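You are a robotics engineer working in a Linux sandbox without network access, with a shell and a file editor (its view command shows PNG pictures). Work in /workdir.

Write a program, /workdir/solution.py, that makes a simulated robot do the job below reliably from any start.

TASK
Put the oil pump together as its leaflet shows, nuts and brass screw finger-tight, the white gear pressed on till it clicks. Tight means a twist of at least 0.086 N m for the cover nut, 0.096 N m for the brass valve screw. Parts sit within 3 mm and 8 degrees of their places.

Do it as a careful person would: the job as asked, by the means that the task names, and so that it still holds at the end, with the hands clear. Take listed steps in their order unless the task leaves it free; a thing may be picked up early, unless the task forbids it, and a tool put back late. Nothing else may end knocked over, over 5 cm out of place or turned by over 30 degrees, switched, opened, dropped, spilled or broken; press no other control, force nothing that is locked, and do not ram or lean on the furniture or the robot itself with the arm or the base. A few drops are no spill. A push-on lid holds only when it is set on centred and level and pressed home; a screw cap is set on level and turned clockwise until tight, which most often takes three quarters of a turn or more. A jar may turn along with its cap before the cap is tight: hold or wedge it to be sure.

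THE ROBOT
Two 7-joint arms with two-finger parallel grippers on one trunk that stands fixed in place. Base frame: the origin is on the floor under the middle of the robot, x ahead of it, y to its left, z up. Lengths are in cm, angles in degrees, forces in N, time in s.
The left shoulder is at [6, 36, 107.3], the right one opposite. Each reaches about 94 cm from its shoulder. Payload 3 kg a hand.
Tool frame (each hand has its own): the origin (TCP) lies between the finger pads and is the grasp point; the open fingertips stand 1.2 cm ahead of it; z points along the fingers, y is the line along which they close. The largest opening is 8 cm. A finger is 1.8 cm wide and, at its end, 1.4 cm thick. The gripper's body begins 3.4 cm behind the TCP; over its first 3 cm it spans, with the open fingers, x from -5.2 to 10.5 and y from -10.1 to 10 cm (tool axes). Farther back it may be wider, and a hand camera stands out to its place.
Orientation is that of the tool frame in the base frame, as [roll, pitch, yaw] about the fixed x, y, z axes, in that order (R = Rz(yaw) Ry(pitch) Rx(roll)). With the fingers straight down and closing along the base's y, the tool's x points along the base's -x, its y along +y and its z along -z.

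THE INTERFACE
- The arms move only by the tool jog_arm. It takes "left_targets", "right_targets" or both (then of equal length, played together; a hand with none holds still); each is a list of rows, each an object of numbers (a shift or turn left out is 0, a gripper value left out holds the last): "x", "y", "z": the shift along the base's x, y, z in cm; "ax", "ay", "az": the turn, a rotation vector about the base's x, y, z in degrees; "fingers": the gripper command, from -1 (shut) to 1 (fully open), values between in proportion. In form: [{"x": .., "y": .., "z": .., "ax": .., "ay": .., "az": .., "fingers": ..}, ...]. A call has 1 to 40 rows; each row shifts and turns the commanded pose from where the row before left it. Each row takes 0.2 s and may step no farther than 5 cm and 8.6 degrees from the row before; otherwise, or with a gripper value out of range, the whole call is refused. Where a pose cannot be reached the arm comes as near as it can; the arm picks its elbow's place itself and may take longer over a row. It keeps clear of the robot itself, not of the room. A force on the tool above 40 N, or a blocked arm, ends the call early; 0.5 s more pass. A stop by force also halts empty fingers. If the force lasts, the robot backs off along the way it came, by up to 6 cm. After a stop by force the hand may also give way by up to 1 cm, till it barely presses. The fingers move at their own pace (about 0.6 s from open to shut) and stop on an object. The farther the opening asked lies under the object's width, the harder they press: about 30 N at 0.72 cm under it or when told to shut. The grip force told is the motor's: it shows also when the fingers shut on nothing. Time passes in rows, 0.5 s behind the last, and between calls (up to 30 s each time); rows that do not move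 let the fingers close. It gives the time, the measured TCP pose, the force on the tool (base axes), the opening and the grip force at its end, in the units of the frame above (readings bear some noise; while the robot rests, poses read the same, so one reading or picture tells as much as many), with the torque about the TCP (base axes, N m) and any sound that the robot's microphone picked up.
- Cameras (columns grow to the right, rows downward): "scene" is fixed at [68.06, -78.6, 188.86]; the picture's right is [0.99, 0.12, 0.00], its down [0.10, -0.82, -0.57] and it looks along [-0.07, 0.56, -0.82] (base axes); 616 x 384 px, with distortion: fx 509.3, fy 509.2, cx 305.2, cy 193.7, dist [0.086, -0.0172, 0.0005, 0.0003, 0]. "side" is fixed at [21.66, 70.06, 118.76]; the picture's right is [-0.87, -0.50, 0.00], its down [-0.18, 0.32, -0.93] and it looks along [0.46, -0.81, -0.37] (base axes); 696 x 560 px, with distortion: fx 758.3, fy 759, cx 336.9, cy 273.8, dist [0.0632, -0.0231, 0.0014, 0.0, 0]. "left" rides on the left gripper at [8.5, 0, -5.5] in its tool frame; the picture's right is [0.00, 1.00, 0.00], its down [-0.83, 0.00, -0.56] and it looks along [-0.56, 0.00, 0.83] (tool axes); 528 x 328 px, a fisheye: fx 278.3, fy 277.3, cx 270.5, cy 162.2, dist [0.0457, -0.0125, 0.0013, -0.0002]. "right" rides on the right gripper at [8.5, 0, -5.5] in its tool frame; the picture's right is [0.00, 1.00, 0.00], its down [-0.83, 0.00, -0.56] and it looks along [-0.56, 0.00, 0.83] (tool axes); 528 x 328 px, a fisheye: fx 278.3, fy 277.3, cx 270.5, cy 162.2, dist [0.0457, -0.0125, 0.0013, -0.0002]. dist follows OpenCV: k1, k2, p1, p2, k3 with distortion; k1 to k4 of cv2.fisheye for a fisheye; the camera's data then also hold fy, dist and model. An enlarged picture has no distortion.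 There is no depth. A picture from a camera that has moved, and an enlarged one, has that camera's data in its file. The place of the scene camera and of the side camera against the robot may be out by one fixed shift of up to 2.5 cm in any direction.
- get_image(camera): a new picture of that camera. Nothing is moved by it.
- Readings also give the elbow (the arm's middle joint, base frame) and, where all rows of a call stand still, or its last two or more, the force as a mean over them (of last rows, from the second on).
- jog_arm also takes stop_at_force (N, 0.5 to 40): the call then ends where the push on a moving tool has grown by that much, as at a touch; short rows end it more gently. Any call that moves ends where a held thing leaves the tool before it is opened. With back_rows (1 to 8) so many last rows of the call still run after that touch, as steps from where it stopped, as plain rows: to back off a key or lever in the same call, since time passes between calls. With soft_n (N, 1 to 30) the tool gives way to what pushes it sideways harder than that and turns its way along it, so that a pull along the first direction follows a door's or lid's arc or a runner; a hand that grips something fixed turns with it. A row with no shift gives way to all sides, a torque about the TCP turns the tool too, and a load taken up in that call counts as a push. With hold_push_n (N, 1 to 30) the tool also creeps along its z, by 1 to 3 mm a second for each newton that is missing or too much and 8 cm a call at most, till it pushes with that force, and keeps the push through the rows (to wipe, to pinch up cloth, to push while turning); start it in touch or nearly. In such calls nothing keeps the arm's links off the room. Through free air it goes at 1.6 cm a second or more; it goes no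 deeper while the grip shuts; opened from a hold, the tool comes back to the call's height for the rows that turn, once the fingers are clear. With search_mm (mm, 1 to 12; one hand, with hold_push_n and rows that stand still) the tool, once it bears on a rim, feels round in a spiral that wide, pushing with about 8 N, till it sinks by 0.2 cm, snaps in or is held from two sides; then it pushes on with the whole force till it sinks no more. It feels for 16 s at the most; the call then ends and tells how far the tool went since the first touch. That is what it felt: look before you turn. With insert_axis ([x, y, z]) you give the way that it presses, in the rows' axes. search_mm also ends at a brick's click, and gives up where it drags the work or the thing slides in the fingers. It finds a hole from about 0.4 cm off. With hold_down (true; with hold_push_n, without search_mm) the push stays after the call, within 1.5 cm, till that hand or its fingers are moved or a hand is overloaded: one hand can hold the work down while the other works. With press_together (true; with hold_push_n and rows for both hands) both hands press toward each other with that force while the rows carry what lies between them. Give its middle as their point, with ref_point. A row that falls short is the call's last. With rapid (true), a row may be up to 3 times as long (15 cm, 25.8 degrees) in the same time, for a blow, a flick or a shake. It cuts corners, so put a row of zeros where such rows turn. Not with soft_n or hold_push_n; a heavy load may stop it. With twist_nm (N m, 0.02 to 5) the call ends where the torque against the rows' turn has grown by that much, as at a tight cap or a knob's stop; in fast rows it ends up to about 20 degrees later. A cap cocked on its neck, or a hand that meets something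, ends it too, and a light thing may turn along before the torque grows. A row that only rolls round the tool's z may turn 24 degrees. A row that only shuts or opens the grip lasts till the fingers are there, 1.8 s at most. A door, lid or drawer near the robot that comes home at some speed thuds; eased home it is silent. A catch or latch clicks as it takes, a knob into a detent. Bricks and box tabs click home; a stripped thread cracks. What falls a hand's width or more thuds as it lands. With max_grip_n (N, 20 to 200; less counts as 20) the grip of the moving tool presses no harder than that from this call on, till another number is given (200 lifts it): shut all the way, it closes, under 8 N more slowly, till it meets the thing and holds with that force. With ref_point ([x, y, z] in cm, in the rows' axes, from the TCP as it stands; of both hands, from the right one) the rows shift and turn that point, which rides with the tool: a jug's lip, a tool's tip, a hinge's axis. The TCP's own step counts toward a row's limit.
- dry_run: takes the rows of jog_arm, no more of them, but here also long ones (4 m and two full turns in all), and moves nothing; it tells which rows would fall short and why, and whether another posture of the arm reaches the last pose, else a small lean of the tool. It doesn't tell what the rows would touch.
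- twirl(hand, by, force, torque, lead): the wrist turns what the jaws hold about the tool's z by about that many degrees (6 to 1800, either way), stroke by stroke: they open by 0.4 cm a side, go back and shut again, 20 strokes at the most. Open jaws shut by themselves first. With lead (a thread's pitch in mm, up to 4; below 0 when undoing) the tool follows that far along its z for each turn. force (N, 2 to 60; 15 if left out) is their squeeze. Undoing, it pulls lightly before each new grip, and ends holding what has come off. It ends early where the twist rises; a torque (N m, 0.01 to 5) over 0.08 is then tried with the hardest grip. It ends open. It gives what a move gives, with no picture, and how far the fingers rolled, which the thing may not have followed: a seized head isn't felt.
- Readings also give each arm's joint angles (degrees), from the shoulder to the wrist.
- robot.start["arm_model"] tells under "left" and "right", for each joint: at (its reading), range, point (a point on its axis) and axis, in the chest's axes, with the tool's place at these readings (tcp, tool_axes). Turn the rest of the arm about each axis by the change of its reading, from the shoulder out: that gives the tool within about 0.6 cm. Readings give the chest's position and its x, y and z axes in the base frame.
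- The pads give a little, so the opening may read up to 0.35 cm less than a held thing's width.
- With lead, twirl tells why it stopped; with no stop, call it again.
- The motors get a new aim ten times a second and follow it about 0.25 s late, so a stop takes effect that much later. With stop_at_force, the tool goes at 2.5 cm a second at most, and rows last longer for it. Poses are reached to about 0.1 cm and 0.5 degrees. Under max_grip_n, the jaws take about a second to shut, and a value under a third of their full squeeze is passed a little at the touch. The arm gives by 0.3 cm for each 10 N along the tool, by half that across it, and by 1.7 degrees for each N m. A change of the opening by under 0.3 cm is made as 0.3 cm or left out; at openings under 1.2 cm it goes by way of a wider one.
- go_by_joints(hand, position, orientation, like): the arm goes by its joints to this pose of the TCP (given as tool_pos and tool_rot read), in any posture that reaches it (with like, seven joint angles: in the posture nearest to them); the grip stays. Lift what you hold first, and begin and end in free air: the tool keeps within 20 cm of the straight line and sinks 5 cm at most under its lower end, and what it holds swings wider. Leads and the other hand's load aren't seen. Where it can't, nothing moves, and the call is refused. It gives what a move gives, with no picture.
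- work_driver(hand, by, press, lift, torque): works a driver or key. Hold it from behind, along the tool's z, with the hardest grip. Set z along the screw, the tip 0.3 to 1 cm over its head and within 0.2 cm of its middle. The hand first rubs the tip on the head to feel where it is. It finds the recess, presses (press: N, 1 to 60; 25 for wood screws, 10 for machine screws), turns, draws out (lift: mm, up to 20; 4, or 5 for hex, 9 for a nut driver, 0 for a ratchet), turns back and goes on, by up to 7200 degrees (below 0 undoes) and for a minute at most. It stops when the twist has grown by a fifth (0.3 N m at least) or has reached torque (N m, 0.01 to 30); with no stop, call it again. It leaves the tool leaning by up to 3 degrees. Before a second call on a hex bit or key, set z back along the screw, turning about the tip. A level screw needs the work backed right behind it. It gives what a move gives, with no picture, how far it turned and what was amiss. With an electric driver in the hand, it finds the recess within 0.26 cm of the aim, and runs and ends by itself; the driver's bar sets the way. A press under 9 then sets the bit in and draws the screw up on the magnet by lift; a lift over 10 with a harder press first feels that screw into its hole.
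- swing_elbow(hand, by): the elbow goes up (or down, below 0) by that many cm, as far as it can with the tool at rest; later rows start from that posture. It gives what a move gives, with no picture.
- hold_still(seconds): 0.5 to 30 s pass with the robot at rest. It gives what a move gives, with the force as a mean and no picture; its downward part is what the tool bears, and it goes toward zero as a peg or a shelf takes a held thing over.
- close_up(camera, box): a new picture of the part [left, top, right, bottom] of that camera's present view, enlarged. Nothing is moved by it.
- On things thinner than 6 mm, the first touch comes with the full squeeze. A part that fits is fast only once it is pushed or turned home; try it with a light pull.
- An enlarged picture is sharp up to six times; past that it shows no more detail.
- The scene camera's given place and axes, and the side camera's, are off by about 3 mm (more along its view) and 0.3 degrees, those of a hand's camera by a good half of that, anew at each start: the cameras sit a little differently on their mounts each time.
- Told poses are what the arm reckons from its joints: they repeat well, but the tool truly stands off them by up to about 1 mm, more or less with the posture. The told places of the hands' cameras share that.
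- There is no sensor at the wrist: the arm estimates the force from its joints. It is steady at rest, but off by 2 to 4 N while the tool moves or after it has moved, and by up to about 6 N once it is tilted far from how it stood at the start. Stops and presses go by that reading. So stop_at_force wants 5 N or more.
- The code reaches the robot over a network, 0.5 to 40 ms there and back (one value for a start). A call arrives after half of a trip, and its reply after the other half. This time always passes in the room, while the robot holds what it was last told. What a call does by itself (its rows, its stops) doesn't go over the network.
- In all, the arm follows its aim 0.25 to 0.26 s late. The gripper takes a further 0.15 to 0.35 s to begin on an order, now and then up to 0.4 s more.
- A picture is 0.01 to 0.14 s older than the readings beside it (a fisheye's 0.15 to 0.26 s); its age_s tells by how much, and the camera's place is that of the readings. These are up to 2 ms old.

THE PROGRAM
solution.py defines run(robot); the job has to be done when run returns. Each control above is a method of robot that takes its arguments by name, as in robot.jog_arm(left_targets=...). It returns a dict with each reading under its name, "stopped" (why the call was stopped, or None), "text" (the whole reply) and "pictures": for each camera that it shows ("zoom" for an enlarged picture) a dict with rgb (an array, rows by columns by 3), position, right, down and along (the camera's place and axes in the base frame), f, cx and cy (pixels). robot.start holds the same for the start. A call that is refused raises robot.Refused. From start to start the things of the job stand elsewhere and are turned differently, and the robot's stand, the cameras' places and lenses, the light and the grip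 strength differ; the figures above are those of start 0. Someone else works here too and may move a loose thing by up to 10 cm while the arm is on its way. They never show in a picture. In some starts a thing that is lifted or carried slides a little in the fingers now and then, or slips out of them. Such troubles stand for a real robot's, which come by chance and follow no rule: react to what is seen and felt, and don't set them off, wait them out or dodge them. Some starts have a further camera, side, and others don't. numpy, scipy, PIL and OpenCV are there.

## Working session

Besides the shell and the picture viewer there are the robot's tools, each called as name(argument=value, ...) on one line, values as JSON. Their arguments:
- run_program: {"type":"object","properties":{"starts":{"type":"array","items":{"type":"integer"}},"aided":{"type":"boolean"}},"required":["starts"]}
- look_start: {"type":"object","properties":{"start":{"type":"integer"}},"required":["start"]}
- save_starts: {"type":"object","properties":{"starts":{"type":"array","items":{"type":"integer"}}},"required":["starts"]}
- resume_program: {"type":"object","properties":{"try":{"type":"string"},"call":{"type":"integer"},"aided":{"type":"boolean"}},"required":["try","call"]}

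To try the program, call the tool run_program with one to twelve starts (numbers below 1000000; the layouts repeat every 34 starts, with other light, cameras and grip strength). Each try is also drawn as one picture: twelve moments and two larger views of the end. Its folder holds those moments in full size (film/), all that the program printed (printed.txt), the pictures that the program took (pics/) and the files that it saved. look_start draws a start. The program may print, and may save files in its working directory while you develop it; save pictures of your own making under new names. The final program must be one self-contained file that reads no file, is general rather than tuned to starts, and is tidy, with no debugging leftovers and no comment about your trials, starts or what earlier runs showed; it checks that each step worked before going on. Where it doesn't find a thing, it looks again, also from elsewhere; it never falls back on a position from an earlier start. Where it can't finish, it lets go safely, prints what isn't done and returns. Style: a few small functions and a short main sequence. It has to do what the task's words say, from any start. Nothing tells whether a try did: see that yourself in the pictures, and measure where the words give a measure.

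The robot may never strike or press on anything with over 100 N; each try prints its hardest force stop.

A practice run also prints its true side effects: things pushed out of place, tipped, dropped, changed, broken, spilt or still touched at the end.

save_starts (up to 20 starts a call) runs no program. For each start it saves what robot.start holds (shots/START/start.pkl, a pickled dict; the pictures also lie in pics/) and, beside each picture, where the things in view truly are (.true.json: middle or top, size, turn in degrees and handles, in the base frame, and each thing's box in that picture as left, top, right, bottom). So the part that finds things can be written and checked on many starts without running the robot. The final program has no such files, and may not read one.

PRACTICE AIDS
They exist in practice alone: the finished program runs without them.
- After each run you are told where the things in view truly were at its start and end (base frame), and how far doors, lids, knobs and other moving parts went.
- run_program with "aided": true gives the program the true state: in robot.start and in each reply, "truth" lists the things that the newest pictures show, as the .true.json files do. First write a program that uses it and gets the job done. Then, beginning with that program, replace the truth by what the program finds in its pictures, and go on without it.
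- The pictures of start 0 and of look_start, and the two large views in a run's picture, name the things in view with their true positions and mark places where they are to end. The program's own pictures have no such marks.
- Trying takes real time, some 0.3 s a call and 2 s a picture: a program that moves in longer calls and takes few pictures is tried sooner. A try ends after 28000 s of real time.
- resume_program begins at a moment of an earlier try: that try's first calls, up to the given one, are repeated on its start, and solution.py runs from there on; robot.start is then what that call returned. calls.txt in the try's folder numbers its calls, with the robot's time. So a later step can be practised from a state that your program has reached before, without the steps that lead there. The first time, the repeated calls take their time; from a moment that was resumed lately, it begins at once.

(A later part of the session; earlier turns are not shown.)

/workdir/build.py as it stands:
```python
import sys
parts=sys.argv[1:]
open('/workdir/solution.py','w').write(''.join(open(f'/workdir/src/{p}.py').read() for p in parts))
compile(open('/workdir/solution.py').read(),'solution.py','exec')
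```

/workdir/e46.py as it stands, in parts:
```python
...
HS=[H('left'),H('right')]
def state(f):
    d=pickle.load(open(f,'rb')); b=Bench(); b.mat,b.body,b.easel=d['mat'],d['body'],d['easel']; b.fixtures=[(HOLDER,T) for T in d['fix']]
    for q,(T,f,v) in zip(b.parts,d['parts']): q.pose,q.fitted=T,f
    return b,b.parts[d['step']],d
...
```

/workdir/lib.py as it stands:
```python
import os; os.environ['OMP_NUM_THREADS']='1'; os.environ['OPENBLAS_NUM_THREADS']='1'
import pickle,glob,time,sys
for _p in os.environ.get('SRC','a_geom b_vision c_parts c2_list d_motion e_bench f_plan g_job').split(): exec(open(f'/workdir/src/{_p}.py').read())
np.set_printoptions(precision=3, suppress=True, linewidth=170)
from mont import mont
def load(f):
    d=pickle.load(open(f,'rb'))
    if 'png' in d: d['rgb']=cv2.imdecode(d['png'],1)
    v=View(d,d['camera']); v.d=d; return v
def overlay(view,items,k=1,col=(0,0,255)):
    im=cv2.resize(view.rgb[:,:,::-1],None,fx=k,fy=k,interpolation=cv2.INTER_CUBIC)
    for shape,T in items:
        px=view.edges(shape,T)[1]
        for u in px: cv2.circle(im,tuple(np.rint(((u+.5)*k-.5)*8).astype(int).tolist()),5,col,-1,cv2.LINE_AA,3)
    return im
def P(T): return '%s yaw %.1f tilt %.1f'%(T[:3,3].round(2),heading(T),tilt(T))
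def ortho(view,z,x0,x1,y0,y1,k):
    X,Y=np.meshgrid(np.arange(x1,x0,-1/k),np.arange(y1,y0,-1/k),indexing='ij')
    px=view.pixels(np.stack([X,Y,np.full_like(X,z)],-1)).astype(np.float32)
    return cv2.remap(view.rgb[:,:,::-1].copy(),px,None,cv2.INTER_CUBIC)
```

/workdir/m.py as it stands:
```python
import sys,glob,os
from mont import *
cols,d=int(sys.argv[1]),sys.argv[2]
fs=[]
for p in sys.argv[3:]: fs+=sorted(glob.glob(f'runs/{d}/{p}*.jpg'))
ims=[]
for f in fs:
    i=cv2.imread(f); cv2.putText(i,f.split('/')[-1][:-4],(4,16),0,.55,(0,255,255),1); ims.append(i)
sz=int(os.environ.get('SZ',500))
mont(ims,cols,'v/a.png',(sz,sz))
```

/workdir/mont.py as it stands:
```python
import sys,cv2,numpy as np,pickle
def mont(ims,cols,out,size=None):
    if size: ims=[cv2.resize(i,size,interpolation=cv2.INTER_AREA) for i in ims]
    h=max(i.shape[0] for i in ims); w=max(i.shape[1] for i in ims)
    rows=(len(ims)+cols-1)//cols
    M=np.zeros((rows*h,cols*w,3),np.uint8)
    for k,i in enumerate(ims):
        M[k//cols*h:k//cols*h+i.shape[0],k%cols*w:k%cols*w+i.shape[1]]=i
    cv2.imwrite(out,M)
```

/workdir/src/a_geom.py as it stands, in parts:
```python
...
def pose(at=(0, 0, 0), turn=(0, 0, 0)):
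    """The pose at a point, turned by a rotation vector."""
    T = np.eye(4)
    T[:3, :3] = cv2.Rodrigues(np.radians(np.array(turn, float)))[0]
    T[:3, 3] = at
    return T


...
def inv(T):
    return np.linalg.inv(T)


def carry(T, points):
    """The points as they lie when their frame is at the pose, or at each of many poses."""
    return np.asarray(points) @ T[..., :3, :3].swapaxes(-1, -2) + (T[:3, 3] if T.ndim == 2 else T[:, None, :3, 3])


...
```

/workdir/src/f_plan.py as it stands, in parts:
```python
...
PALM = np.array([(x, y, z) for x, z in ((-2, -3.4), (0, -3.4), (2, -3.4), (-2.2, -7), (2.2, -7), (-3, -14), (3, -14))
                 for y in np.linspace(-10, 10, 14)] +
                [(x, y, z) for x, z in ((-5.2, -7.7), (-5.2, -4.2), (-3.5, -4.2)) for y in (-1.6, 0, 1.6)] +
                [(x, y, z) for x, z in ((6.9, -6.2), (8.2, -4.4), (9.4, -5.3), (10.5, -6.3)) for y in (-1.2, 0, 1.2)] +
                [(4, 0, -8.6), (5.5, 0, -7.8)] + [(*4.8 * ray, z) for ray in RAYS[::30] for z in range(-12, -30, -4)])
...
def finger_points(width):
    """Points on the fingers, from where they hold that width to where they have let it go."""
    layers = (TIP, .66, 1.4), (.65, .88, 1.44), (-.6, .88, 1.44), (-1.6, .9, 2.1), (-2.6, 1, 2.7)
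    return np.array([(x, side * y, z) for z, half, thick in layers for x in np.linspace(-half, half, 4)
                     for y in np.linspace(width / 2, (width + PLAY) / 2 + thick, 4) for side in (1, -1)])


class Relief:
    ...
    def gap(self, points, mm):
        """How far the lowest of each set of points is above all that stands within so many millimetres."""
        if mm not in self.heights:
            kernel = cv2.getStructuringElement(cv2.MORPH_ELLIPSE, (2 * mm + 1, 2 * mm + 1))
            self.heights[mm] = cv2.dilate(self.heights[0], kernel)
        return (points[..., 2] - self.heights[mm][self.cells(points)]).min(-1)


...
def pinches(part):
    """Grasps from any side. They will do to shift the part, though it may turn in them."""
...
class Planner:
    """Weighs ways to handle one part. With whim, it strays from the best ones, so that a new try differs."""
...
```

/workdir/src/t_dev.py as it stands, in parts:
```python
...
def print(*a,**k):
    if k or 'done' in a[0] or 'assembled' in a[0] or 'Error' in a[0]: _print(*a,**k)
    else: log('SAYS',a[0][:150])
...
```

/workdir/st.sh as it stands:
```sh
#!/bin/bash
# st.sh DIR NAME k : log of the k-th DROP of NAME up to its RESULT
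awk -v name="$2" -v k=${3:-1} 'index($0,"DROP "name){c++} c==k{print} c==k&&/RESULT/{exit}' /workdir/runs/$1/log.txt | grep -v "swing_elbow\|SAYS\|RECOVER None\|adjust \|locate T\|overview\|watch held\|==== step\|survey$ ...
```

```bash
cd /workdir && ./st.sh 037_start210 shaft | grep -v " second " | head -30; for a in "037_start201 cover 1" "037_start203 inner 1" "037_start205 outer 1" "037_start210 outer 1"; do set -- $a; echo --- $a; ./st.sh $1 $2 $3 | grep "DROP\|TROUBLE\|found\|plan" | grep -v dropped | head -7; done;  for a in "037_start201 spring" "037_start203 plunger"; do set -- $a; echo --- $a; ./st.sh $1 "relief $2" | grep "DROP\|TROUBLE\|found\|plan" | grep -v dropped | head -7; done; echo; grep -h "HANDED" runs/037_*/log.txt | wc -l; grep -h "TROUBLE" runs/037_*/log.txt | sed -E 's/.*TROUBLE in //' | cut -c1-80 | sort | uniq -c | sort -rn
```

```text
#402 DROP shaft [71.83 5.16 79.91] h-0.7 t11.6 from pump [ 0.5 10.5 10.9]
#404 TROUBLE in fit dropped
#404 RECOVER shaft 0.0
#503 found shaft [83.06 11.3 74.23] h-166.6 t41.3 0.37
#503 plan 15.8 left STAGE t0 w1.0 [78.6 10.71 79.2 ] y4 l16 > [67.39 13.85 81.9 ] y-0 l25 margin 7
#506 inspect shaft [82.96 11.4 74.39] h-166.6 t41.7 [-0.101 0.1 0.158] True 0.40
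#509 TROUBLE in grasp the shaft is not between the fingers
#597 found shaft [83.82 9.37 73.5 ] h-142.3 t44.3 0.54
#597 TROUBLE in fetch there is no way to take the shaft
#761 found shaft [72.52 4.51 75.86] h154.7 t92.4 0.40
#761 plan 27.6 right direct w1.2 [69.75 9.51 76.61] y-61 l12 > [69.88 -3.63 82.05] y144 l80 margin 7
#765 inspect shaft [72.53 4.64 75.8 ] h148.6 t89.1 [ 0.009 0.13 -0.063] True 0.55
#771 grasped w 1.01 two-view [ 0.07 -0.125 -0.067] 0.60
#782 ! jog_arm [69.89, -3.6, 83.03] [-2.4, 0.3, 1.1] ['stopped in row 21 (right hand): ']
#783 ! jog_arm [69.89, -3.59, 83.03] [-2.3, 0.1, 1.4] ['stopped in row 4 (right hand): ']
#783 lower short 1.27 foot [0.04 0.03 2.17] h0.2 t0.4 [-2.3, 0.1, 1.4]
#784 STIR foot [0.02 0.02 2.16] h0.1 t0.4 [-3.6, -0.6, 5.1]
#785 ! jog_arm [69.87, -3.58, 83.01] [-2.2, -0.1, 1.0] ['stopped in row 5 (right hand): ']
#785 lower short 1.25 foot [0.05 0.02 2.16] h0.1 t0.6 [-2.2, -0.1, 1.0]
#798 ! jog_arm [69.86, -3.6, 83.15] [-1.0, -0.5, 1.4] ['stopped in row 19 (right hand): ']
#799 ! jog_arm [69.84, -3.53, 83.02] [-1.5, -0.6, 1.9] ['stopped in row 6 (right hand): ']
#800 ! jog_arm [69.83, -3.54, 83.01] [-1.6, -0.5, 2.0] ['stopped in row 4 (right hand): ']
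#800 lower short 1.23 foot [0. 0.02 2.13] h-0.4 t0.5 [-1.6, -0.5, 2.0]
#801 STIR foot [0.05 0.04 2.13] h-0.0 t0.4 [-1.2, -0.3, 6.4]
#802 ! jog_arm [69.88, -3.55, 83.02] [-1.3, -0.3, 2.6] ['stopped in row 4 (right hand): ']
#802 lower short 1.24 foot [0.03 0.05 2.14] h0.0 t0.3 [-1.3, -0.3, 2.6]
#815 ! jog_arm [70.05, -3.57, 83.02] [-0.2, 1.2, 2.1] ['stopped in row 22 (right hand): ']
#816 ! jog_arm [70.07, -3.56, 83.02] [-0.5, 1.2, 2.3] ['stopped in row 4 (right hand): ']
#816 lower short 1.22 foot [ 0.14 -0. 2.12] h-0.2 t0.3 [-0.5, 1.2, 2.3]
#817 STIR foot [ 0.2 -0.04 2.11] h-0.2 t0.4 [-1.9, 1.0, 6.1]
--- 037_start201 cover 1
#610 DROP cover [ 69.77 -22.72 81.96] h79.7 t39.0 from pump [ -0.8 -17.1 8.6]
#692 found cover [ 69.31 -24.97 75.18] h83.8 t0.1 0.73
#692 found cover nut [ 69.81 -33.31 75.21] h4.1 t0.1 0.67
#692 found cover nut [56.12 -0.97 74.74] h-178.6 t100.0 0.65
#692 plan 4.2 right direct w2.4 [ 69.39 -24.91 77.4 ] y34 l5 > [70.87 -4.3 81.49] y-50 l5 margin 7
--- 037_start203 inner 1
#265 DROP inner rotor [71.48 0.29 80.23] h12.5 t0.2 from pump [0.7 4.5 6.8]
#406 found inner rotor [71.45 0.34 76.41] h13.3 t0.1 0.67
#406 plan 14.3 left direct w2.8 [71.54 0.57 78.3 ] y68 l5 > [70.8 -4.31 79.67] y-35 l5 margin 7
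#412 TROUBLE in grasp the inner rotor is not between the fingers
#477 found inner rotor [71.55 0.34 76.4 ] h13.1 t0.1 0.76
#477 plan 16.0 right direct w2.8 [71.38 0.86 78.24] y-72 l10 > [70.16 -4.2 79.62] y5 l10 margin 7
--- 037_start205 outer 1
--- 037_start210 outer 1
#89 DROP outer rotor [69.55 10.01 80.41] h55.7 t33.9 from pump [-1.8 13.6 6.7]
#178 found outer rotor [68.25 8.98 75.18] h55.0 t0.1 0.69
#178 plan 3.6 left direct w4.2 [68.25 8.98 76.98] y-25 l0 > [70.73 -3.89 79.58] y46 l0 margin 7
#181 TROUBLE in inspect the outer rotor is not where it was
#252 found outer rotor [73.52 14.04 75.22] h52.6 t0.1 0.71
#252 plan 5.0 left direct w4.2 [73.52 14.04 77.02] y-27 l0 > [70.7 -3.95 79.6 ] y46 l1 margin 7
--- 037_start201 spring
#2239 DROP relief spring [71.11 10.04 83.49] h-5.4 t15.1 from pump [-0.2 14.2 10.3]
#2315 found relief spring [82.62 20.17 74.54] h88.1 t90.4 0.68
#2315 plan 23.3 left STAGE t10 w1.2 [82.49 21.54 75.48] y95 l45 > [60.48 4.93 76.81] y-0 l35 margin 7
#2325 TROUBLE in grasp the left hand was stopped: stopped in row 5 (left hand): the held thing left the tool
#2379 found relief spring [81.39 22.28 74.68] h-52.0 t93.8 0.69
#2379 plan 21.7 left STAGE t170 w1.2 [81.59 21.96 75.47] y-57 l31 > [63.51 17.6 77. ] y90 l45 margin 7
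#2383 plan 21.9 left STAGE t165 w1.2 [81.68 21.88 75.45] y-58 l27 > [61.53 5.59 77.03] y90 l45 margin 7
--- 037_start203 plunger
#1512 DROP relief plunger [67.26 15.89 78.62] h-16.8 t0.7 from pump [-3.4 20.1 5.8]
#1663 found relief plunger None False
#1663 TROUBLE in fit the relief plunger is not in sight
#1731 found relief plunger [67.07 20.8 75.76] h87.8 t89.8 0.56
#1731 plan 15.6 left STAGE t5 w1.2 [66.9 22.87 76.78] y97 l50 > [64.57 16.99 77.4 ] y0 l35 margin 7
#1745 plan 4.7 left direct w1.2 [65.53 17.03 77.4 ] y-0 l5 > [70.68 -9.01 78.79] y-70 l5 margin 7

2
     53 fit dropped
     27 fetch there is no way to take the cover nut
     18 fit the relief spring is not in sight
     14 fit the drive gear is not in sight
      9 fit the valve screw is not in sight
      7 grasp the shaft is not between the fingers
      4 grasp something is in the way of the cover nut
      3 fit the left hand falls short of its goal
      2 inspect the outer rotor is not where it was
      2 inspect the drive gear is not where it was
      2 fit the cover nut is not in sight
      2 fetch there is no way to take the shaft
      2 fetch there is no way to take the drive gear
      1 put_in the shaft does not go in
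      1 inspect the cover nut is not where it was
      1 grasp the right hand was stopped: stopped in row 5 (right hand): the held thing 
      1 grasp the left hand was stopped: stopped in row 5 (left hand): the held thing le
      1 grasp the inner rotor is not between the fingers
      1 grasp the fingers did not close on the shaft as they should
      1 fit the right hand was stopped: stopped in row 5 (right hand): the held thing le
      1 fit the right hand falls short of its goal
      1 fit the relief plunger is not in sight
```

```bash
cd /workdir && grep -B3 -h "falls short" runs/037_*/log.txt | grep -v "swing_elbow\|SAYS" | sed -E 's/ +/ /g' | cut -c1-230 | head -16; cat > e48.py <<'E'
exec(open("e46.py").read().split("if __name__")[0])
for f in ('runs/037_start201/state_1388.pkl','runs/037_start200/state_2532.pkl','runs/037_start210/state_1576.pkl'):
    b,part,d=state(f); T=inv(b.body)@part.pose; print(f,part.name,'mid',carry(T,part.shape.middle).round(2),'axis',T[:3,2].round(2),'others',[(q.name[:9],carry(inv(b.body),q.pose[:3,3]).round(1).tolist()) for q in b.parts if not q.fitted and q.pose is not None and q is not part and np.linalg.norm(q.pose[:2,3]-part.pose[:2,3])<8], 'easel',carry(inv(b.easel),carry(part.pose,part.shape.middle)).round(1))
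    p=Planner(b,part,HS); p.margin=3
    for tools,w,c in pinches(part):
        t=part.pose@tools; a=p.relief.gap(carry(t,finger_points(w)),1); bb=p.relief.gap(carry(t,PALM),3)
        k=np.minimum(a-.1,bb-.17).argmax()
        if np.minimum(a-.1,bb-.17)[k]>-.35: print('   y',t[0,:3,1].round(2),'w%.2f c%.0f'%(w,c.min()),'finger %.2f palm %.2f'%(a[k],bb[k]),'best finger %.2f'%a.max())
E
python3 e48.py; SZ=400 python3 m.py 4 037_start200 0458_*found 0464_*trouble 0639_*found 0645_*trouble 1048_*trouble 1416_*trouble 1413_*inspect 2532_*found 2>/dev/null; ls runs/037_start200/0458_*found.jpg | head -3
```

```text
#4392 t7913 r15359 inspect relief plunger [79.8 21.59 75.17] h-0.4 t0.1 [ 0.014 0.034 -0.042] True 0.67
#4397 t7921 r15362 grasped w 1.11 two-view [-0.097 0.014 0.079] 0.76
#4398 t7924 r15365 ! jog_arm [80.26, 0.51, 86.42] [-1.0, 3.3, 2.3] ['left hand out of reach, approached as far as the arm can: row 12 (row 12: the arm is stretched; short by 0.8 cm and 1.0 degrees)']
#4398 t7924 r15365 TROUBLE in fit the left hand falls short of its goal
--
#2752 t3735 r7413 inspect valve screw [74.04 29.48 74.05] h24.7 t0.2 [0.015 0.054 0.045] True 0.67
#2758 t3744 r7417 grasped w 1.82 two-view [-0.016 -0.042 0.03 ] 0.71
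#2759 t3748 r7420 ! jog_arm [71.31, -0.74, 86.17] [-1.4, 0.7, -0.6] ['left hand out of reach, approached as far as the arm can: row 16 (row 16: the arm is stretched; short by 0.7 cm and 1.0 degrees)']
#2759 t3748 r7420 TROUBLE in fit the left hand falls short of its goal
--
#219 t248 r790 inspect outer rotor [ 66.79 -23.03 75.17] h31.5 t0.2 [ 0.013 -0.013 -0.002] True 0.72
#224 t256 r795 grasped w 4.15 two-view [ 0.017 0.005 -0.014] 0.80
#225 t258 r798 ! jog_arm [71.17, -13.25, 83.74] [1.1, 0.7, -1.5] ['right hand out of reach, approached as far as the arm can: row 7 (row 7: the arm is stretched; short by 0.9 cm and 3.0 degrees)']
#225 t258 r798 TROUBLE in fit the right hand falls short of its goal
--
#452 t560 r1438 inspect shaft [76.94 21.52 75.17] h89.9 t0.3 [ 0.017 -0.016 -0.039] True 0.62
runs/037_start201/state_1388.pkl cover nut mid [-0.95  7.44  0.79] axis [-0.91 -0.37 -0.18] others [('valve scr', [-4.6, 13.0, -0.1])] easel [-9.2  7.6  2. ]
   y [-0.25  0.93 -0.26] w1.70 c0 finger -0.12 palm 0.06 best finger -0.12
   y [-0.48  0.84 -0.26] w1.72 c-1 finger -0.12 palm 0.69 best finger -0.12
   y [-0.68  0.68 -0.26] w1.85 c4 finger -0.13 palm -0.07 best finger -0.12
   y [-0.84  0.48 -0.26] w1.86 c0 finger -0.12 palm 1.05 best finger -0.12
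   y [-0.93  0.25 -0.26] w1.77 c7 finger -0.01 palm 0.48 best finger 0.03
   y [-0.93 -0.25  0.26] w1.66 c13 finger -0.09 palm 0.28 best finger -0.09
   y [-0.84 -0.48  0.26] w1.65 c13 finger -0.16 palm 1.01 best finger -0.15
runs/037_start200/state_2532.pkl cover nut mid [-2.33 -3.84  1.99] axis [ 0.99  0.17 -0.04] others [] easel [-10.   -2.8   3.2]
   y [-0.5   0.87 -0.  ] w1.79 c6 finger -0.01 palm 2.21 best finger -0.01
runs/037_start210/state_1576.pkl cover nut mid [  7.44 -22.15   0.46] axis [-0.01  1.   -0.09] others [] easel [ -0.5 -18.1   1.6]
runs/037_start200/0458_100_found.jpg
runs/037_start200/0458_101_found.jpg
runs/037_start200/0458_102_found.jpg
```

```bash
cd /workdir && SZ=400 python3 m.py 4 037_start200 0461_*inspect 0464_*trouble 0642_*inspect 0645_*trouble 1045_*inspect 1048_*trouble 1413_*inspect 1416_*trouble && cp v/a.png v/b.png && SZ=400 python3 m.py 4 037_start210 0506_*inspect 0509_*trouble 0765_*inspect 2792_*second && python3 -c "
import cv2,numpy as np
cv2.imwrite('v/a.png',np.vstack([cv2.imread('v/b.png'),cv2.imread('v/a.png')]))"; ./st.sh 037_start210 shaft | grep -v " second \| ! \|STIR" | sed -n '20,50p' | cut -c1-140
```

```text
#819 TROUBLE in put_in the shaft does not go in
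#819 RECOVER shaft 1.04
#823 lower short 0.12 foot [1.84 8.61 0.73] h149.2 t90.0 [-0.5, -0.7, 1.4]
#824 set down [72.6 4.52 75.73] h149.3 t89.7
#987 found shaft [83.58 11.4 73.03] h-151.4 t38.6 0.48
#987 TROUBLE in fetch there is no way to take the shaft
#1152 found shaft [72.58 4.58 75.58] h-178.3 t89.1 0.43
#1152 plan 21.9 left direct w1.2 [69.66 9.62 76.61] y-60 l19 > [69.8 -4.58 82.24] y-151 l71 margin 7
#1156 inspect shaft [72.44 4.41 75.86] h-179.9 t91.0 [-0.14 -0.166 0.276] True 0.58
#1162 grasped w 1.01 two-view [-0.048 0.065 -0.064] 0.67
#1174 lower short 0.24 foot [ 0.05 -0.07 1.14] h90.3 t0.3 [-0.5, 0.9, 3.6]
#1176 RESULT shaft True 5
```

View /workdir/v/a.png

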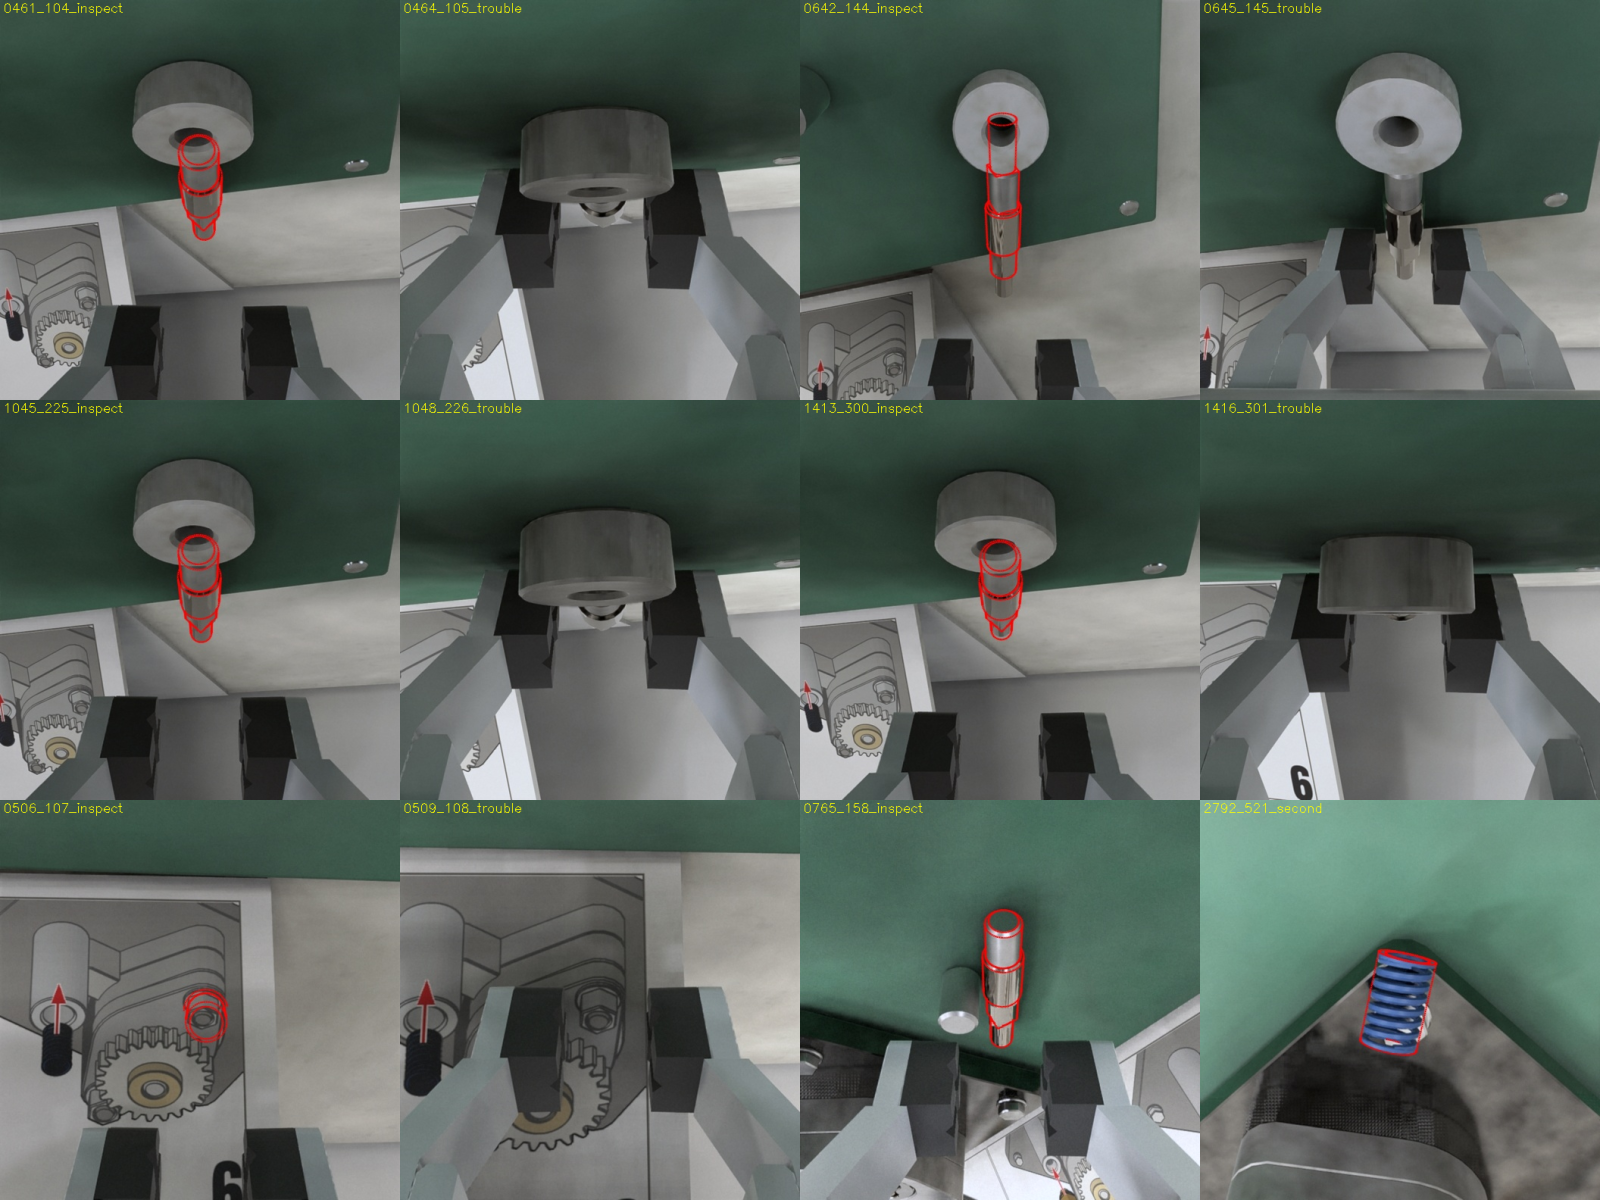

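```bash
cd /workdir; ls; wc -l src/*.py; cat mk.sh
```

```text
ba.py
base.py
build.py
core.py
dev.py
e1.py
e10.py
e11.py
e12.py
e13.py
e14.py
e15.py
e16.py
e17.py
e18.py
e19.py
e2.py
e20.py
e21.py
e22.py
e23.py
e24.py
e25.py
e26.py
e27.py
e28.py
e29.py
e3.py
e30.py
e31.py
e32.py
e33.py
e34.py
e35.py
e36.py
e37.py
e38.py
e39.py
e4.py
e40.py
e41.py
e42.py
e43.py
e44.py
e45.py
e46.py
e47.py
e48.py
e5.py
e6.py
e7.py
e8.py
e9.py
ed.py
fit1.py
fit2.py
fit3.py
fit4.py
lay.py
lg.sh
lib.py
log.txt
m.py
mk.sh
mont.py
mounts0.pkl
moves.txt
mv.sh
o1
o2
pics
r1.pkl
r2.pkl
rs.sh
runs
shots
showstarts.py
showstarts2.py
sm.sh
solution.py
src
src_old1
src_old2
src_old3
src_old4
src_old5
src_old6
st.sh
start0
starts.txt
v
  195 src/a_geom.py
  189 src/b_vision.py
   64 src/c2_list.py
   41 src/c_parts.py
  141 src/d_motion.py
  150 src/e_bench.py
  221 src/f_plan.py
  493 src/g_job.py
   49 src/t1.py
   31 src/t2.py
   27 src/t3.py
   21 src/t4.py
   55 src/t5.py
   11 src/t6.py
   15 src/t7.py
   10 src/t8.py
   27 src/t_common.py
  131 src/t_dev.py
 1871 total
#!/bin/bash
cd /workdir; python3 build.py a_geom b_vision c_parts c2_list d_motion e_bench f_plan g_job t_dev
[ -n "$1" ] && sed -i "s|^RESUME=None|RESUME='/workdir/$1'|" solution.py
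[ -n "$Q" ] && sed -i "s|^QUICK=False|QUICK=True|" solution.py
[ -n "$MORE" ] && sed -i "s|^MORE=99|MORE=$MORE|" solution.py
[ -n "$CHAOS" ] && sed -i "s|^CHAOS=0|CHAOS=$CHAOS|" solution.py
true
```

```bash
cd /workdir; cat src/a_geom.py src/b_vision.py
```

```text
from contextlib import suppress
from dataclasses import dataclass
from functools import cached_property, lru_cache
from itertools import product

import cv2
import numpy as np
from scipy.ndimage import maximum_filter1d
from scipy.spatial.transform import Rotation

# ---------------------------------------------------------------- poses (4 x 4, cm and degrees)

UP = np.array([0., 0., 1.])


def pose(at=(0, 0, 0), turn=(0, 0, 0)):
    """The pose at a point, turned by a rotation vector."""
    T = np.eye(4)
    T[:3, :3] = cv2.Rodrigues(np.radians(np.array(turn, float)))[0]
    T[:3, 3] = at
    return T


def spin(degrees):
    return pose(turn=(0, 0, degrees))


def raised(T, by):
    return pose((0, 0, by)) @ T


def inv(T):
    return np.linalg.inv(T)


def carry(T, points):
    """The points as they lie when their frame is at the pose, or at each of many poses."""
    return np.asarray(points) @ T[..., :3, :3].swapaxes(-1, -2) + (T[:3, 3] if T.ndim == 2 else T[:, None, :3, 3])


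def turn_between(A, B):
    """The rotation vector, in base axes, that turns A into B."""
    return Rotation.from_matrix(B[:3, :3] @ A[:3, :3].T).as_rotvec(degrees=True)


def apart(A, B):
    """How far two poses differ, in cm; twenty degrees count as one."""
    return np.linalg.norm(A[:3, 3] - B[:3, 3]) + np.linalg.norm(turn_between(A, B)) / 20


def tilt(T):
    return np.degrees(np.arccos(np.clip(T[..., 2, 2], -1, 1)))


def heading(T):
    return np.degrees(np.arctan2(T[..., 1, 0] - T[..., 0, 1], T[..., 0, 0] + T[..., 1, 1]))


def wrap(degrees, period=360):
    return (degrees + period / 2) % period - period / 2


def unit(v):
    return v / np.maximum(np.linalg.norm(v, axis=-1, keepdims=True), 1e-9)


def lattice(*axes):
    return np.stack(np.meshgrid(*axes, indexing='ij'), -1)


# ---------------------------------------------------------------- shapes, built of bevelled prisms

ANGLES = np.radians(np.arange(360))
RAYS = np.stack([np.cos(ANGLES), np.sin(ANGLES)], 1)


def disc(diameter):
    return np.full(360, diameter / 2)


def polygon(sides, across_flats):
    """A regular polygon with a flat facing x."""
    return across_flats / 2 / np.cos(wrap(ANGLES, 2 * np.pi / sides))


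def hull(*circles):
    """The convex hull of circles (x, y, radius)."""
    support = np.max([RAYS @ (x, y) + r for x, y, r in circles], 0)
    return np.min(support / np.maximum(RAYS @ RAYS.T, 1e-6), 1)


def slab(x, y, corner=0.):
    return hull(*[(i * (x / 2 - corner), j * (y / 2 - corner), corner) for i in (-1, 1) for j in (-1, 1)])


def lobed(count, *harmonics):
    """An outline with one of its lobes toward x."""
    return sum(a * np.cos(k * count * ANGLES) for k, a in enumerate(harmonics))


class Prism:
    """An outline (its radius at each degree) drawn out along z: a solid, or a hole in the solids."""

    def __init__(self, radii, z0, z1, bevel=(0, 0), at=(0, 0), hole=False):
        self.radii, self.z0, self.z1, self.bevel, self.hole = radii, z0, z1, bevel, hole
        self.at = np.array(at, float)
        self.outline = radii[:, None] * RAYS + self.at
        self.tangent = unit(np.roll(self.outline, -1, 0) - np.roll(self.outline, 1, 0))
        self.normal = self.tangent[:, ::-1] * (1, -1)
        self.slant = (-1 if hole else 1) / np.maximum((self.normal * RAYS).sum(1), .5)

    def contains(self, p, slack):
        inside = (p[:, 2] > self.z0 - slack) & (p[:, 2] < self.z1 + slack)
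        if inside.any():
            x, y, z = (p[inside] - (*self.at, 0)).T
            i = np.rint(np.degrees(np.arctan2(y, x))).astype(int) % 360
            cut = np.maximum(np.maximum(self.z0 + self.bevel[0] - z, z - self.z1 + self.bevel[1]), 0)
            slant = self.slant[i]
            inside[inside] = np.sqrt(x * x + y * y) < self.radii[i] - cut * slant + slack * np.abs(slant)
        return inside

    def rims(self, spacing):
        """Points and tangents along the edges of both ends."""
        run = np.cumsum(np.linalg.norm(self.outline - np.roll(self.outline, 1, 0), axis=1))
        i = np.unique(np.searchsorted(run, np.arange(0, run[-1], spacing)))
        low, high = self.bevel
        for z, cut in sorted({(self.z0, low), (self.z0 + low, 0), (self.z1 - high, 0), (self.z1, high)}):
            xy = self.outline[i] - (cut * self.slant[i])[:, None] * RAYS[i]
            yield np.c_[xy, np.full(len(i), z), self.tangent[i], np.zeros(len(i))]

    def flanks(self, eye, spacing):
        """Points and tangents along the lines where the side turns away from the eye."""
        facing = np.einsum('ij,ij->i', eye[:2] - self.outline, self.normal) > 0
        z = np.arange(self.z0 + self.bevel[0] + spacing / 2, self.z1 - self.bevel[1], spacing)
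        for x, y in self.outline[1:][facing[1:] != facing[:-1]]:
            yield z[:, None] * (0, 0, 1, 0, 0, 0) + (x, y, 0, 0, 0, 1)


class Shape:
    """Solid prisms less the holes that follow them, and further edges given as lines (from, to)."""

    def __init__(self, *prisms, spacing=.1, lines=()):
        self.prisms, self.spacing = prisms, spacing
        rims = [rim for p in prisms for rim in p.rims(spacing)]
        for a, b in np.array(lines, float):
            count = int(np.linalg.norm(b - a) / spacing) + 1
            rims.append(np.c_[np.linspace(a, b, count), np.tile(unit(b - a), (count, 1))])
        self.rims = np.concatenate(rims)
        self.box = np.array([self.rims[:, :3].min(0), self.rims[:, :3].max(0)])
        self.middle, self.size = self.box.mean(0), np.ptp(self.box, axis=0).max()
        self.radius = np.linalg.norm(self.box[1] - self.middle)

    def contains(self, points, slack=-.012):
        inside = np.zeros(len(points), bool)
        for p in self.prisms:
            if p.hole:
                inside[inside] = ~p.contains(points[inside], -slack)
            else:
                inside |= p.contains(points, slack)
        return inside

    def hides(self, points, eye):
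        way = unit(eye - points) + 1e-9
        walls = (self.box[:, None] - points) / way
        near, far = walls.min(0).max(1).clip(.04), walls.max(0).min(1)
        hidden = near < far
        if hidden.any():
            steps = near[hidden, None] + (far - near)[hidden, None] * (np.arange(14) / 13) ** 2
            rays = points[hidden, None] + way[hidden, None] * steps[..., None]
            hidden[hidden] = self.contains(rays.reshape(-1, 3)).reshape(-1, 14).any(1)
        return hidden

    def edges(self, eye, stride=1):
        """The edge points and tangents seen from the eye, all in the shape's own frame."""
        flanks = [line for p in self.prisms for line in p.flanks(eye, self.spacing)]
        edges = np.concatenate([self.rims] + flanks)[::stride]
        return edges[~self.hides(edges[:, :3], eye)]


class Assembly:
    """Shapes that are fixed to each other, each given with its pose."""

    def __init__(self, members):
        self.members = members

    def edges(self, eye, stride=1):
        found = []
        for shape, T in self.members:
            edges = shape.edges(carry(inv(T), eye), stride)
            edges = np.c_[carry(T, edges[:, :3]), edges[:, 3:] @ T[:3, :3].T]
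            for other, C in self.members:
                if C is not T:
                    edges = edges[~other.hides(carry(inv(C), edges[:, :3]), carry(inv(C), eye))]
            found.append(edges)
        return np.concatenate(found)


# ---------------------------------------------------------------- fitting shapes to pictures

class View:
    """An enlarged (distortion-free) picture with its camera's pose and the shapes that stand in the way."""

    def __init__(self, picture, camera, covers=()):
        self.camera = camera
        self.f, self.centre = picture['f'], np.array([picture['cx'], picture['cy']])
        self.rgb, self.covers = picture['rgb'], list(covers)

    @lru_cache(4)
    def gradients(self):
        smooth = cv2.GaussianBlur(np.sqrt(self.rgb.astype(np.float32) + 6), (0, 0), .9)
        return [cv2.Sobel(smooth, -1, *d, scale=1 / 8) for d in ((1, 0), (0, 1))]

    @property
    def eye(self):
        return self.camera[:3, 3]

    def pixels(self, points):
        p = (points - self.eye) @ self.camera[:3, :3]
        return self.f * p[..., :2] / p[..., 2:] + self.centre

    def point(self, pixel, z):
        """The point at height z that is seen at this pixel."""
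        ray = self.camera[:3, :3] @ np.r_[(pixel - self.centre) / self.f, 1]
        return self.eye + ray * (z - self.eye[2]) / ray[2]

    def sample(self, image, points):
        return cv2.remap(image, self.pixels(points).astype(np.float32), None, cv2.INTER_LINEAR)

    def scale(self, point):
        """Pixels to the centimetre at this point."""
        return self.f / np.linalg.norm(point - self.eye)

    def sees(self, points):
        pixels = self.pixels(points)
        seen = ((pixels > 3) & (pixels < np.array(self.rgb.shape[1::-1]) - 4)).all(1)
        seen &= (points - self.eye) @ self.camera[:3, 2] > 0
        rays = unit(points - self.eye)
        for shape, T in self.covers:
            way = carry(T, shape.middle) - self.eye
            behind = seen & ((rays @ way) ** 2 > way @ way - shape.radius ** 2)
            if behind.any():
                back = inv(T)
                seen[behind] = ~shape.hides(carry(back, points[behind]), carry(back, self.eye))
        return seen

    def edges(self, shape, T, stride=1, whole=False):
        """The points of the shape's visible edges, their pixels and their normals in the picture."""
        edges = shape.edges(carry(inv(T), self.eye), stride)
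        points, tangents = carry(T, edges[:, :3]), edges[:, 3:] @ T[:3, :3].T
        pixels = self.pixels(points)
        along = unit(self.pixels(points + .01 * tangents) - pixels)
        seen = slice(None) if whole else self.sees(points)
        return points[seen], pixels[seen], along[seen, ::-1] * (1, -1)

    def patch(self, shape, T):
        """The pixels within the shape's outer bounds."""
        mask, points = np.zeros(self.rgb.shape[:2], np.uint8), carry(T, shape.rims[:, :3])
        if ((points - self.eye) @ self.camera[:3, 2]).min() > 1:
            cv2.fillConvexPoly(mask, cv2.convexHull(self.pixels(points).astype(np.int32)), 1)
        return mask > 0

    def outline(self, shape, T):
        """The pixels within a millimetre of the shape's visible edges."""
        mask, radius = np.zeros(self.rgb.shape[:2], np.uint8), int(.1 * self.scale(T[:3, 3])) + 1
        for pixel in self.edges(shape, T, whole=True)[1].clip(-99, 9999).astype(int).tolist():
            cv2.circle(mask, pixel, radius, 1, -1)
        return mask > 0

    def tint(self, shape, T):
        r, g, b = self.rgb[self.patch(shape, T)].T + 4.
        shares = {'blue': np.mean((b > 1.5 * r) & (b > 1.23 * g)), 'brass': np.mean(np.minimum(r, g) > 1.4 * b), None: .36}
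        return max(shares, key=shares.get)

    def tensor(self):
        gx, gy = self.gradients()
        return [(a * b).sum(2) for a, b in ((gx, gx), (gy, gy), (gx, gy))]

    @cached_property
    def gaps(self):
        """For each of eight directions, how far each pixel is from an edge that runs that way."""
        xx, yy, xy = self.tensor()
        angle, steep = np.arctan2(2 * xy, xx - yy) / 2, np.sqrt(xx + yy) * 100
        least = max(10, 2.5 * np.median(steep))
        slopes = [(steep * part(angle)).astype(np.int16) for part in (np.cos, np.sin)]
        lines = cv2.Canny(*slopes, least, 1.6 * least, L2gradient=True) > 0
        others = [~lines | (np.abs(wrap(np.degrees(angle) - k * 22.5, 180)) > 20) for k in range(8)]
        return np.uint8([cv2.distanceTransform(np.uint8(other), cv2.DIST_L2, 3).clip(0, 255).round() for other in others])

    def corners(self, blur):
        """How strongly edges of different directions meet near each pixel."""
        xx, yy, xy = (cv2.GaussianBlur(t, (0, 0), blur) for t in self.tensor())
        return np.sqrt(((xx + yy) / 2 - np.hypot((xx - yy) / 2, xy)).clip(0))

    def crossings(self, pixels, normals, reach):
        """The offsets and strengths of the picture's edges that cross each normal."""
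        s = np.arange(-int(reach) - 2, int(reach) + 3, dtype=float)
        at = (pixels[:, None] + s[:, None] * normals[:, None]).astype(np.float32)
        gx, gy = (cv2.remap(g, at, None, cv2.INTER_LINEAR) for g in self.gradients())
        nx, ny = normals[:, :1, None], normals[:, 1:, None]
        across, along = np.linalg.norm(gx * nx + gy * ny, axis=2), np.linalg.norm(gx * ny - gy * nx, axis=2)
        a, g, b = across[:, :-2], across[:, 1:-1], across[:, 2:]
        peak = (g > a) & (g >= b) & (g > 2 * along[:, 1:-1])
        return s[1:-1] + peak * .5 * (a - b) / np.minimum(a - 2 * g + b, -1e-6), peak * g ** 2 / (g ** 2 + .15 ** 2)


def agreement(shape, T, view):
    """How much of the shape's outline the picture shows, with all directions counting alike: 0 to 1."""
    _, pixels, normals = view.edges(shape, T)
    if len(pixels) < 5:
        return 0
    offsets, strengths = view.crossings(pixels, normals, 4)
    hits = (strengths * np.exp(-.5 * (offsets / 1.3) ** 2)).max(1)
    direction = (np.degrees(np.arctan2(*normals.T)) // 30).astype(int) % 6
    weights = 1 / (np.bincount(direction)[direction] + .03 * len(hits))
    return hits @ weights / max(weights.sum(), 2.2) * len(hits) / (len(hits) + 20)


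def pulls(offsets, strengths, moved, width):
    """Where the nearby edges draw each outline point, and how surely."""
    w = strengths * np.exp(-.5 * ((offsets - moved[:, None]) / width) ** 2)
    total = w.sum(1)
    return (w * offsets).sum(1) / (total + 1e-9), total / (total + .15)


def refine(shape, T, views, slack, coarse=.1, frame=np.eye(4)):
    """Slides the shape onto the pictures' edges, which at first draw it from about coarse (cm). It may
    stray from its pose by about slack: cm along and degrees about the frame's x, y and z."""
    prior, axes, firmness = T, frame[:3, :3], np.diag(1 / np.array(slack, float) ** 2)
    for blur in [coarse / 2 ** k for k in range(5) if coarse / 2 ** k > .02] + [0]:
        rows = []
        for view in views:
            points, pixels, normals = view.edges(shape, T, 2 if blur > .04 else 1)
            if len(points):
                width = max(blur * view.scale(T[:3, 3]), .9)
                moves = [np.tile(a, (len(points), 1)) for a in axes.T]
                moves += [np.radians(np.cross(a, points - T[:3, 3])) for a in axes.T]
                J = np.stack([((view.pixels(points + .01 * m) - pixels) * normals).sum(1) * 100 for m in moves], 1)
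                rows.append((J, width, *view.crossings(pixels, normals, 3 * width)))
        strayed, step = np.r_[T[:3, 3] - prior[:3, 3], turn_between(prior, T)].reshape(2, 3) @ axes, np.zeros(6)
        for _ in range(8):
            A, b = firmness.copy(), -firmness @ strayed.ravel()
            for J, width, offsets, strengths in rows:
                aim, sure = pulls(offsets, strengths, J @ step, width)
                weighted = J.T * sure / (10 * width ** 2)
                A, b = A + weighted @ J, b + weighted @ aim
            step = np.linalg.solve(A, b)
        T = pose(T[:3, 3] + axes @ step[:3], axes @ step[3:]) @ pose(-T[:3, 3]) @ T
    return T


def best_fit(shape, poses, views, slack, coarse=.1, frame=np.eye(4)):
    """The best score and pose reached from any of the poses. As one ring is easily taken for the next, it
    also tries from just above and below in the last picture."""
    def best(starts, blur, bonus):
        fits = [refine(shape, T, views, slack, blur, frame) for T in starts]
        return max(((np.mean([agreement(shape, T, v) for v in views]) + bonus, T) for T in fits), key=lambda f: f[0])

    first = best(poses, coarse, 0)
    down, normal = views[-1].camera[:3, 1], frame[:3, 2]
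    shift = .18 * unit(down - normal * (normal @ down))
    return max(first, best([poses[0], pose(shift) @ first[1], pose(-shift) @ first[1]], .04, -.03), key=lambda f: f[0])


def search(shape, poses, view, reach, blur, taken=()):
    """Shifts the shape across the picture from each pose, by up to reach, heedless of the edges within the
    masks of what is taken already. Gives the best places first."""
    scale = view.scale(poses[0][:3, 3])
    step = max(1, int(blur * scale))
    n = int(reach * scale / step) + 1
    near = np.exp(-.5 * (view.gaps[:, ::step, ::step] / (blur * scale)) ** 2)
    for mask in taken:
        near[:, mask[::step, ::step]] = .2
    near = np.pad(near, ((0, 0), (2 * n, 2 * n), (2 * n, 2 * n)), constant_values=.2)
    windows = np.lib.stride_tricks.sliding_window_view(near, (2 * n + 1, 2 * n + 1), (1, 2))
    found = []
    for T in poses:
        _, pixels, normals = view.edges(shape, T, len(shape.rims) // 250 + 1, whole=True)
        column, row = (np.rint(pixels / step).astype(int) + n).clip(0, np.array(windows.shape[2:0:-1]) - 1).T
        direction = np.rint(np.degrees(np.arctan2(normals[:, 1], normals[:, 0])) / 22.5).astype(int) % 8
        scores = windows[direction, row, column].mean(0)
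        shift = (np.array(np.unravel_index(scores.argmax(), scores.shape))[::-1] - n) * step
        middle = carry(T, shape.middle)
        found.append((scores.max(), pose(view.point(view.pixels(middle) + shift, middle[2]) - middle) @ T))
    return [T for _, T in sorted(found, key=lambda f: -f[0])]
```

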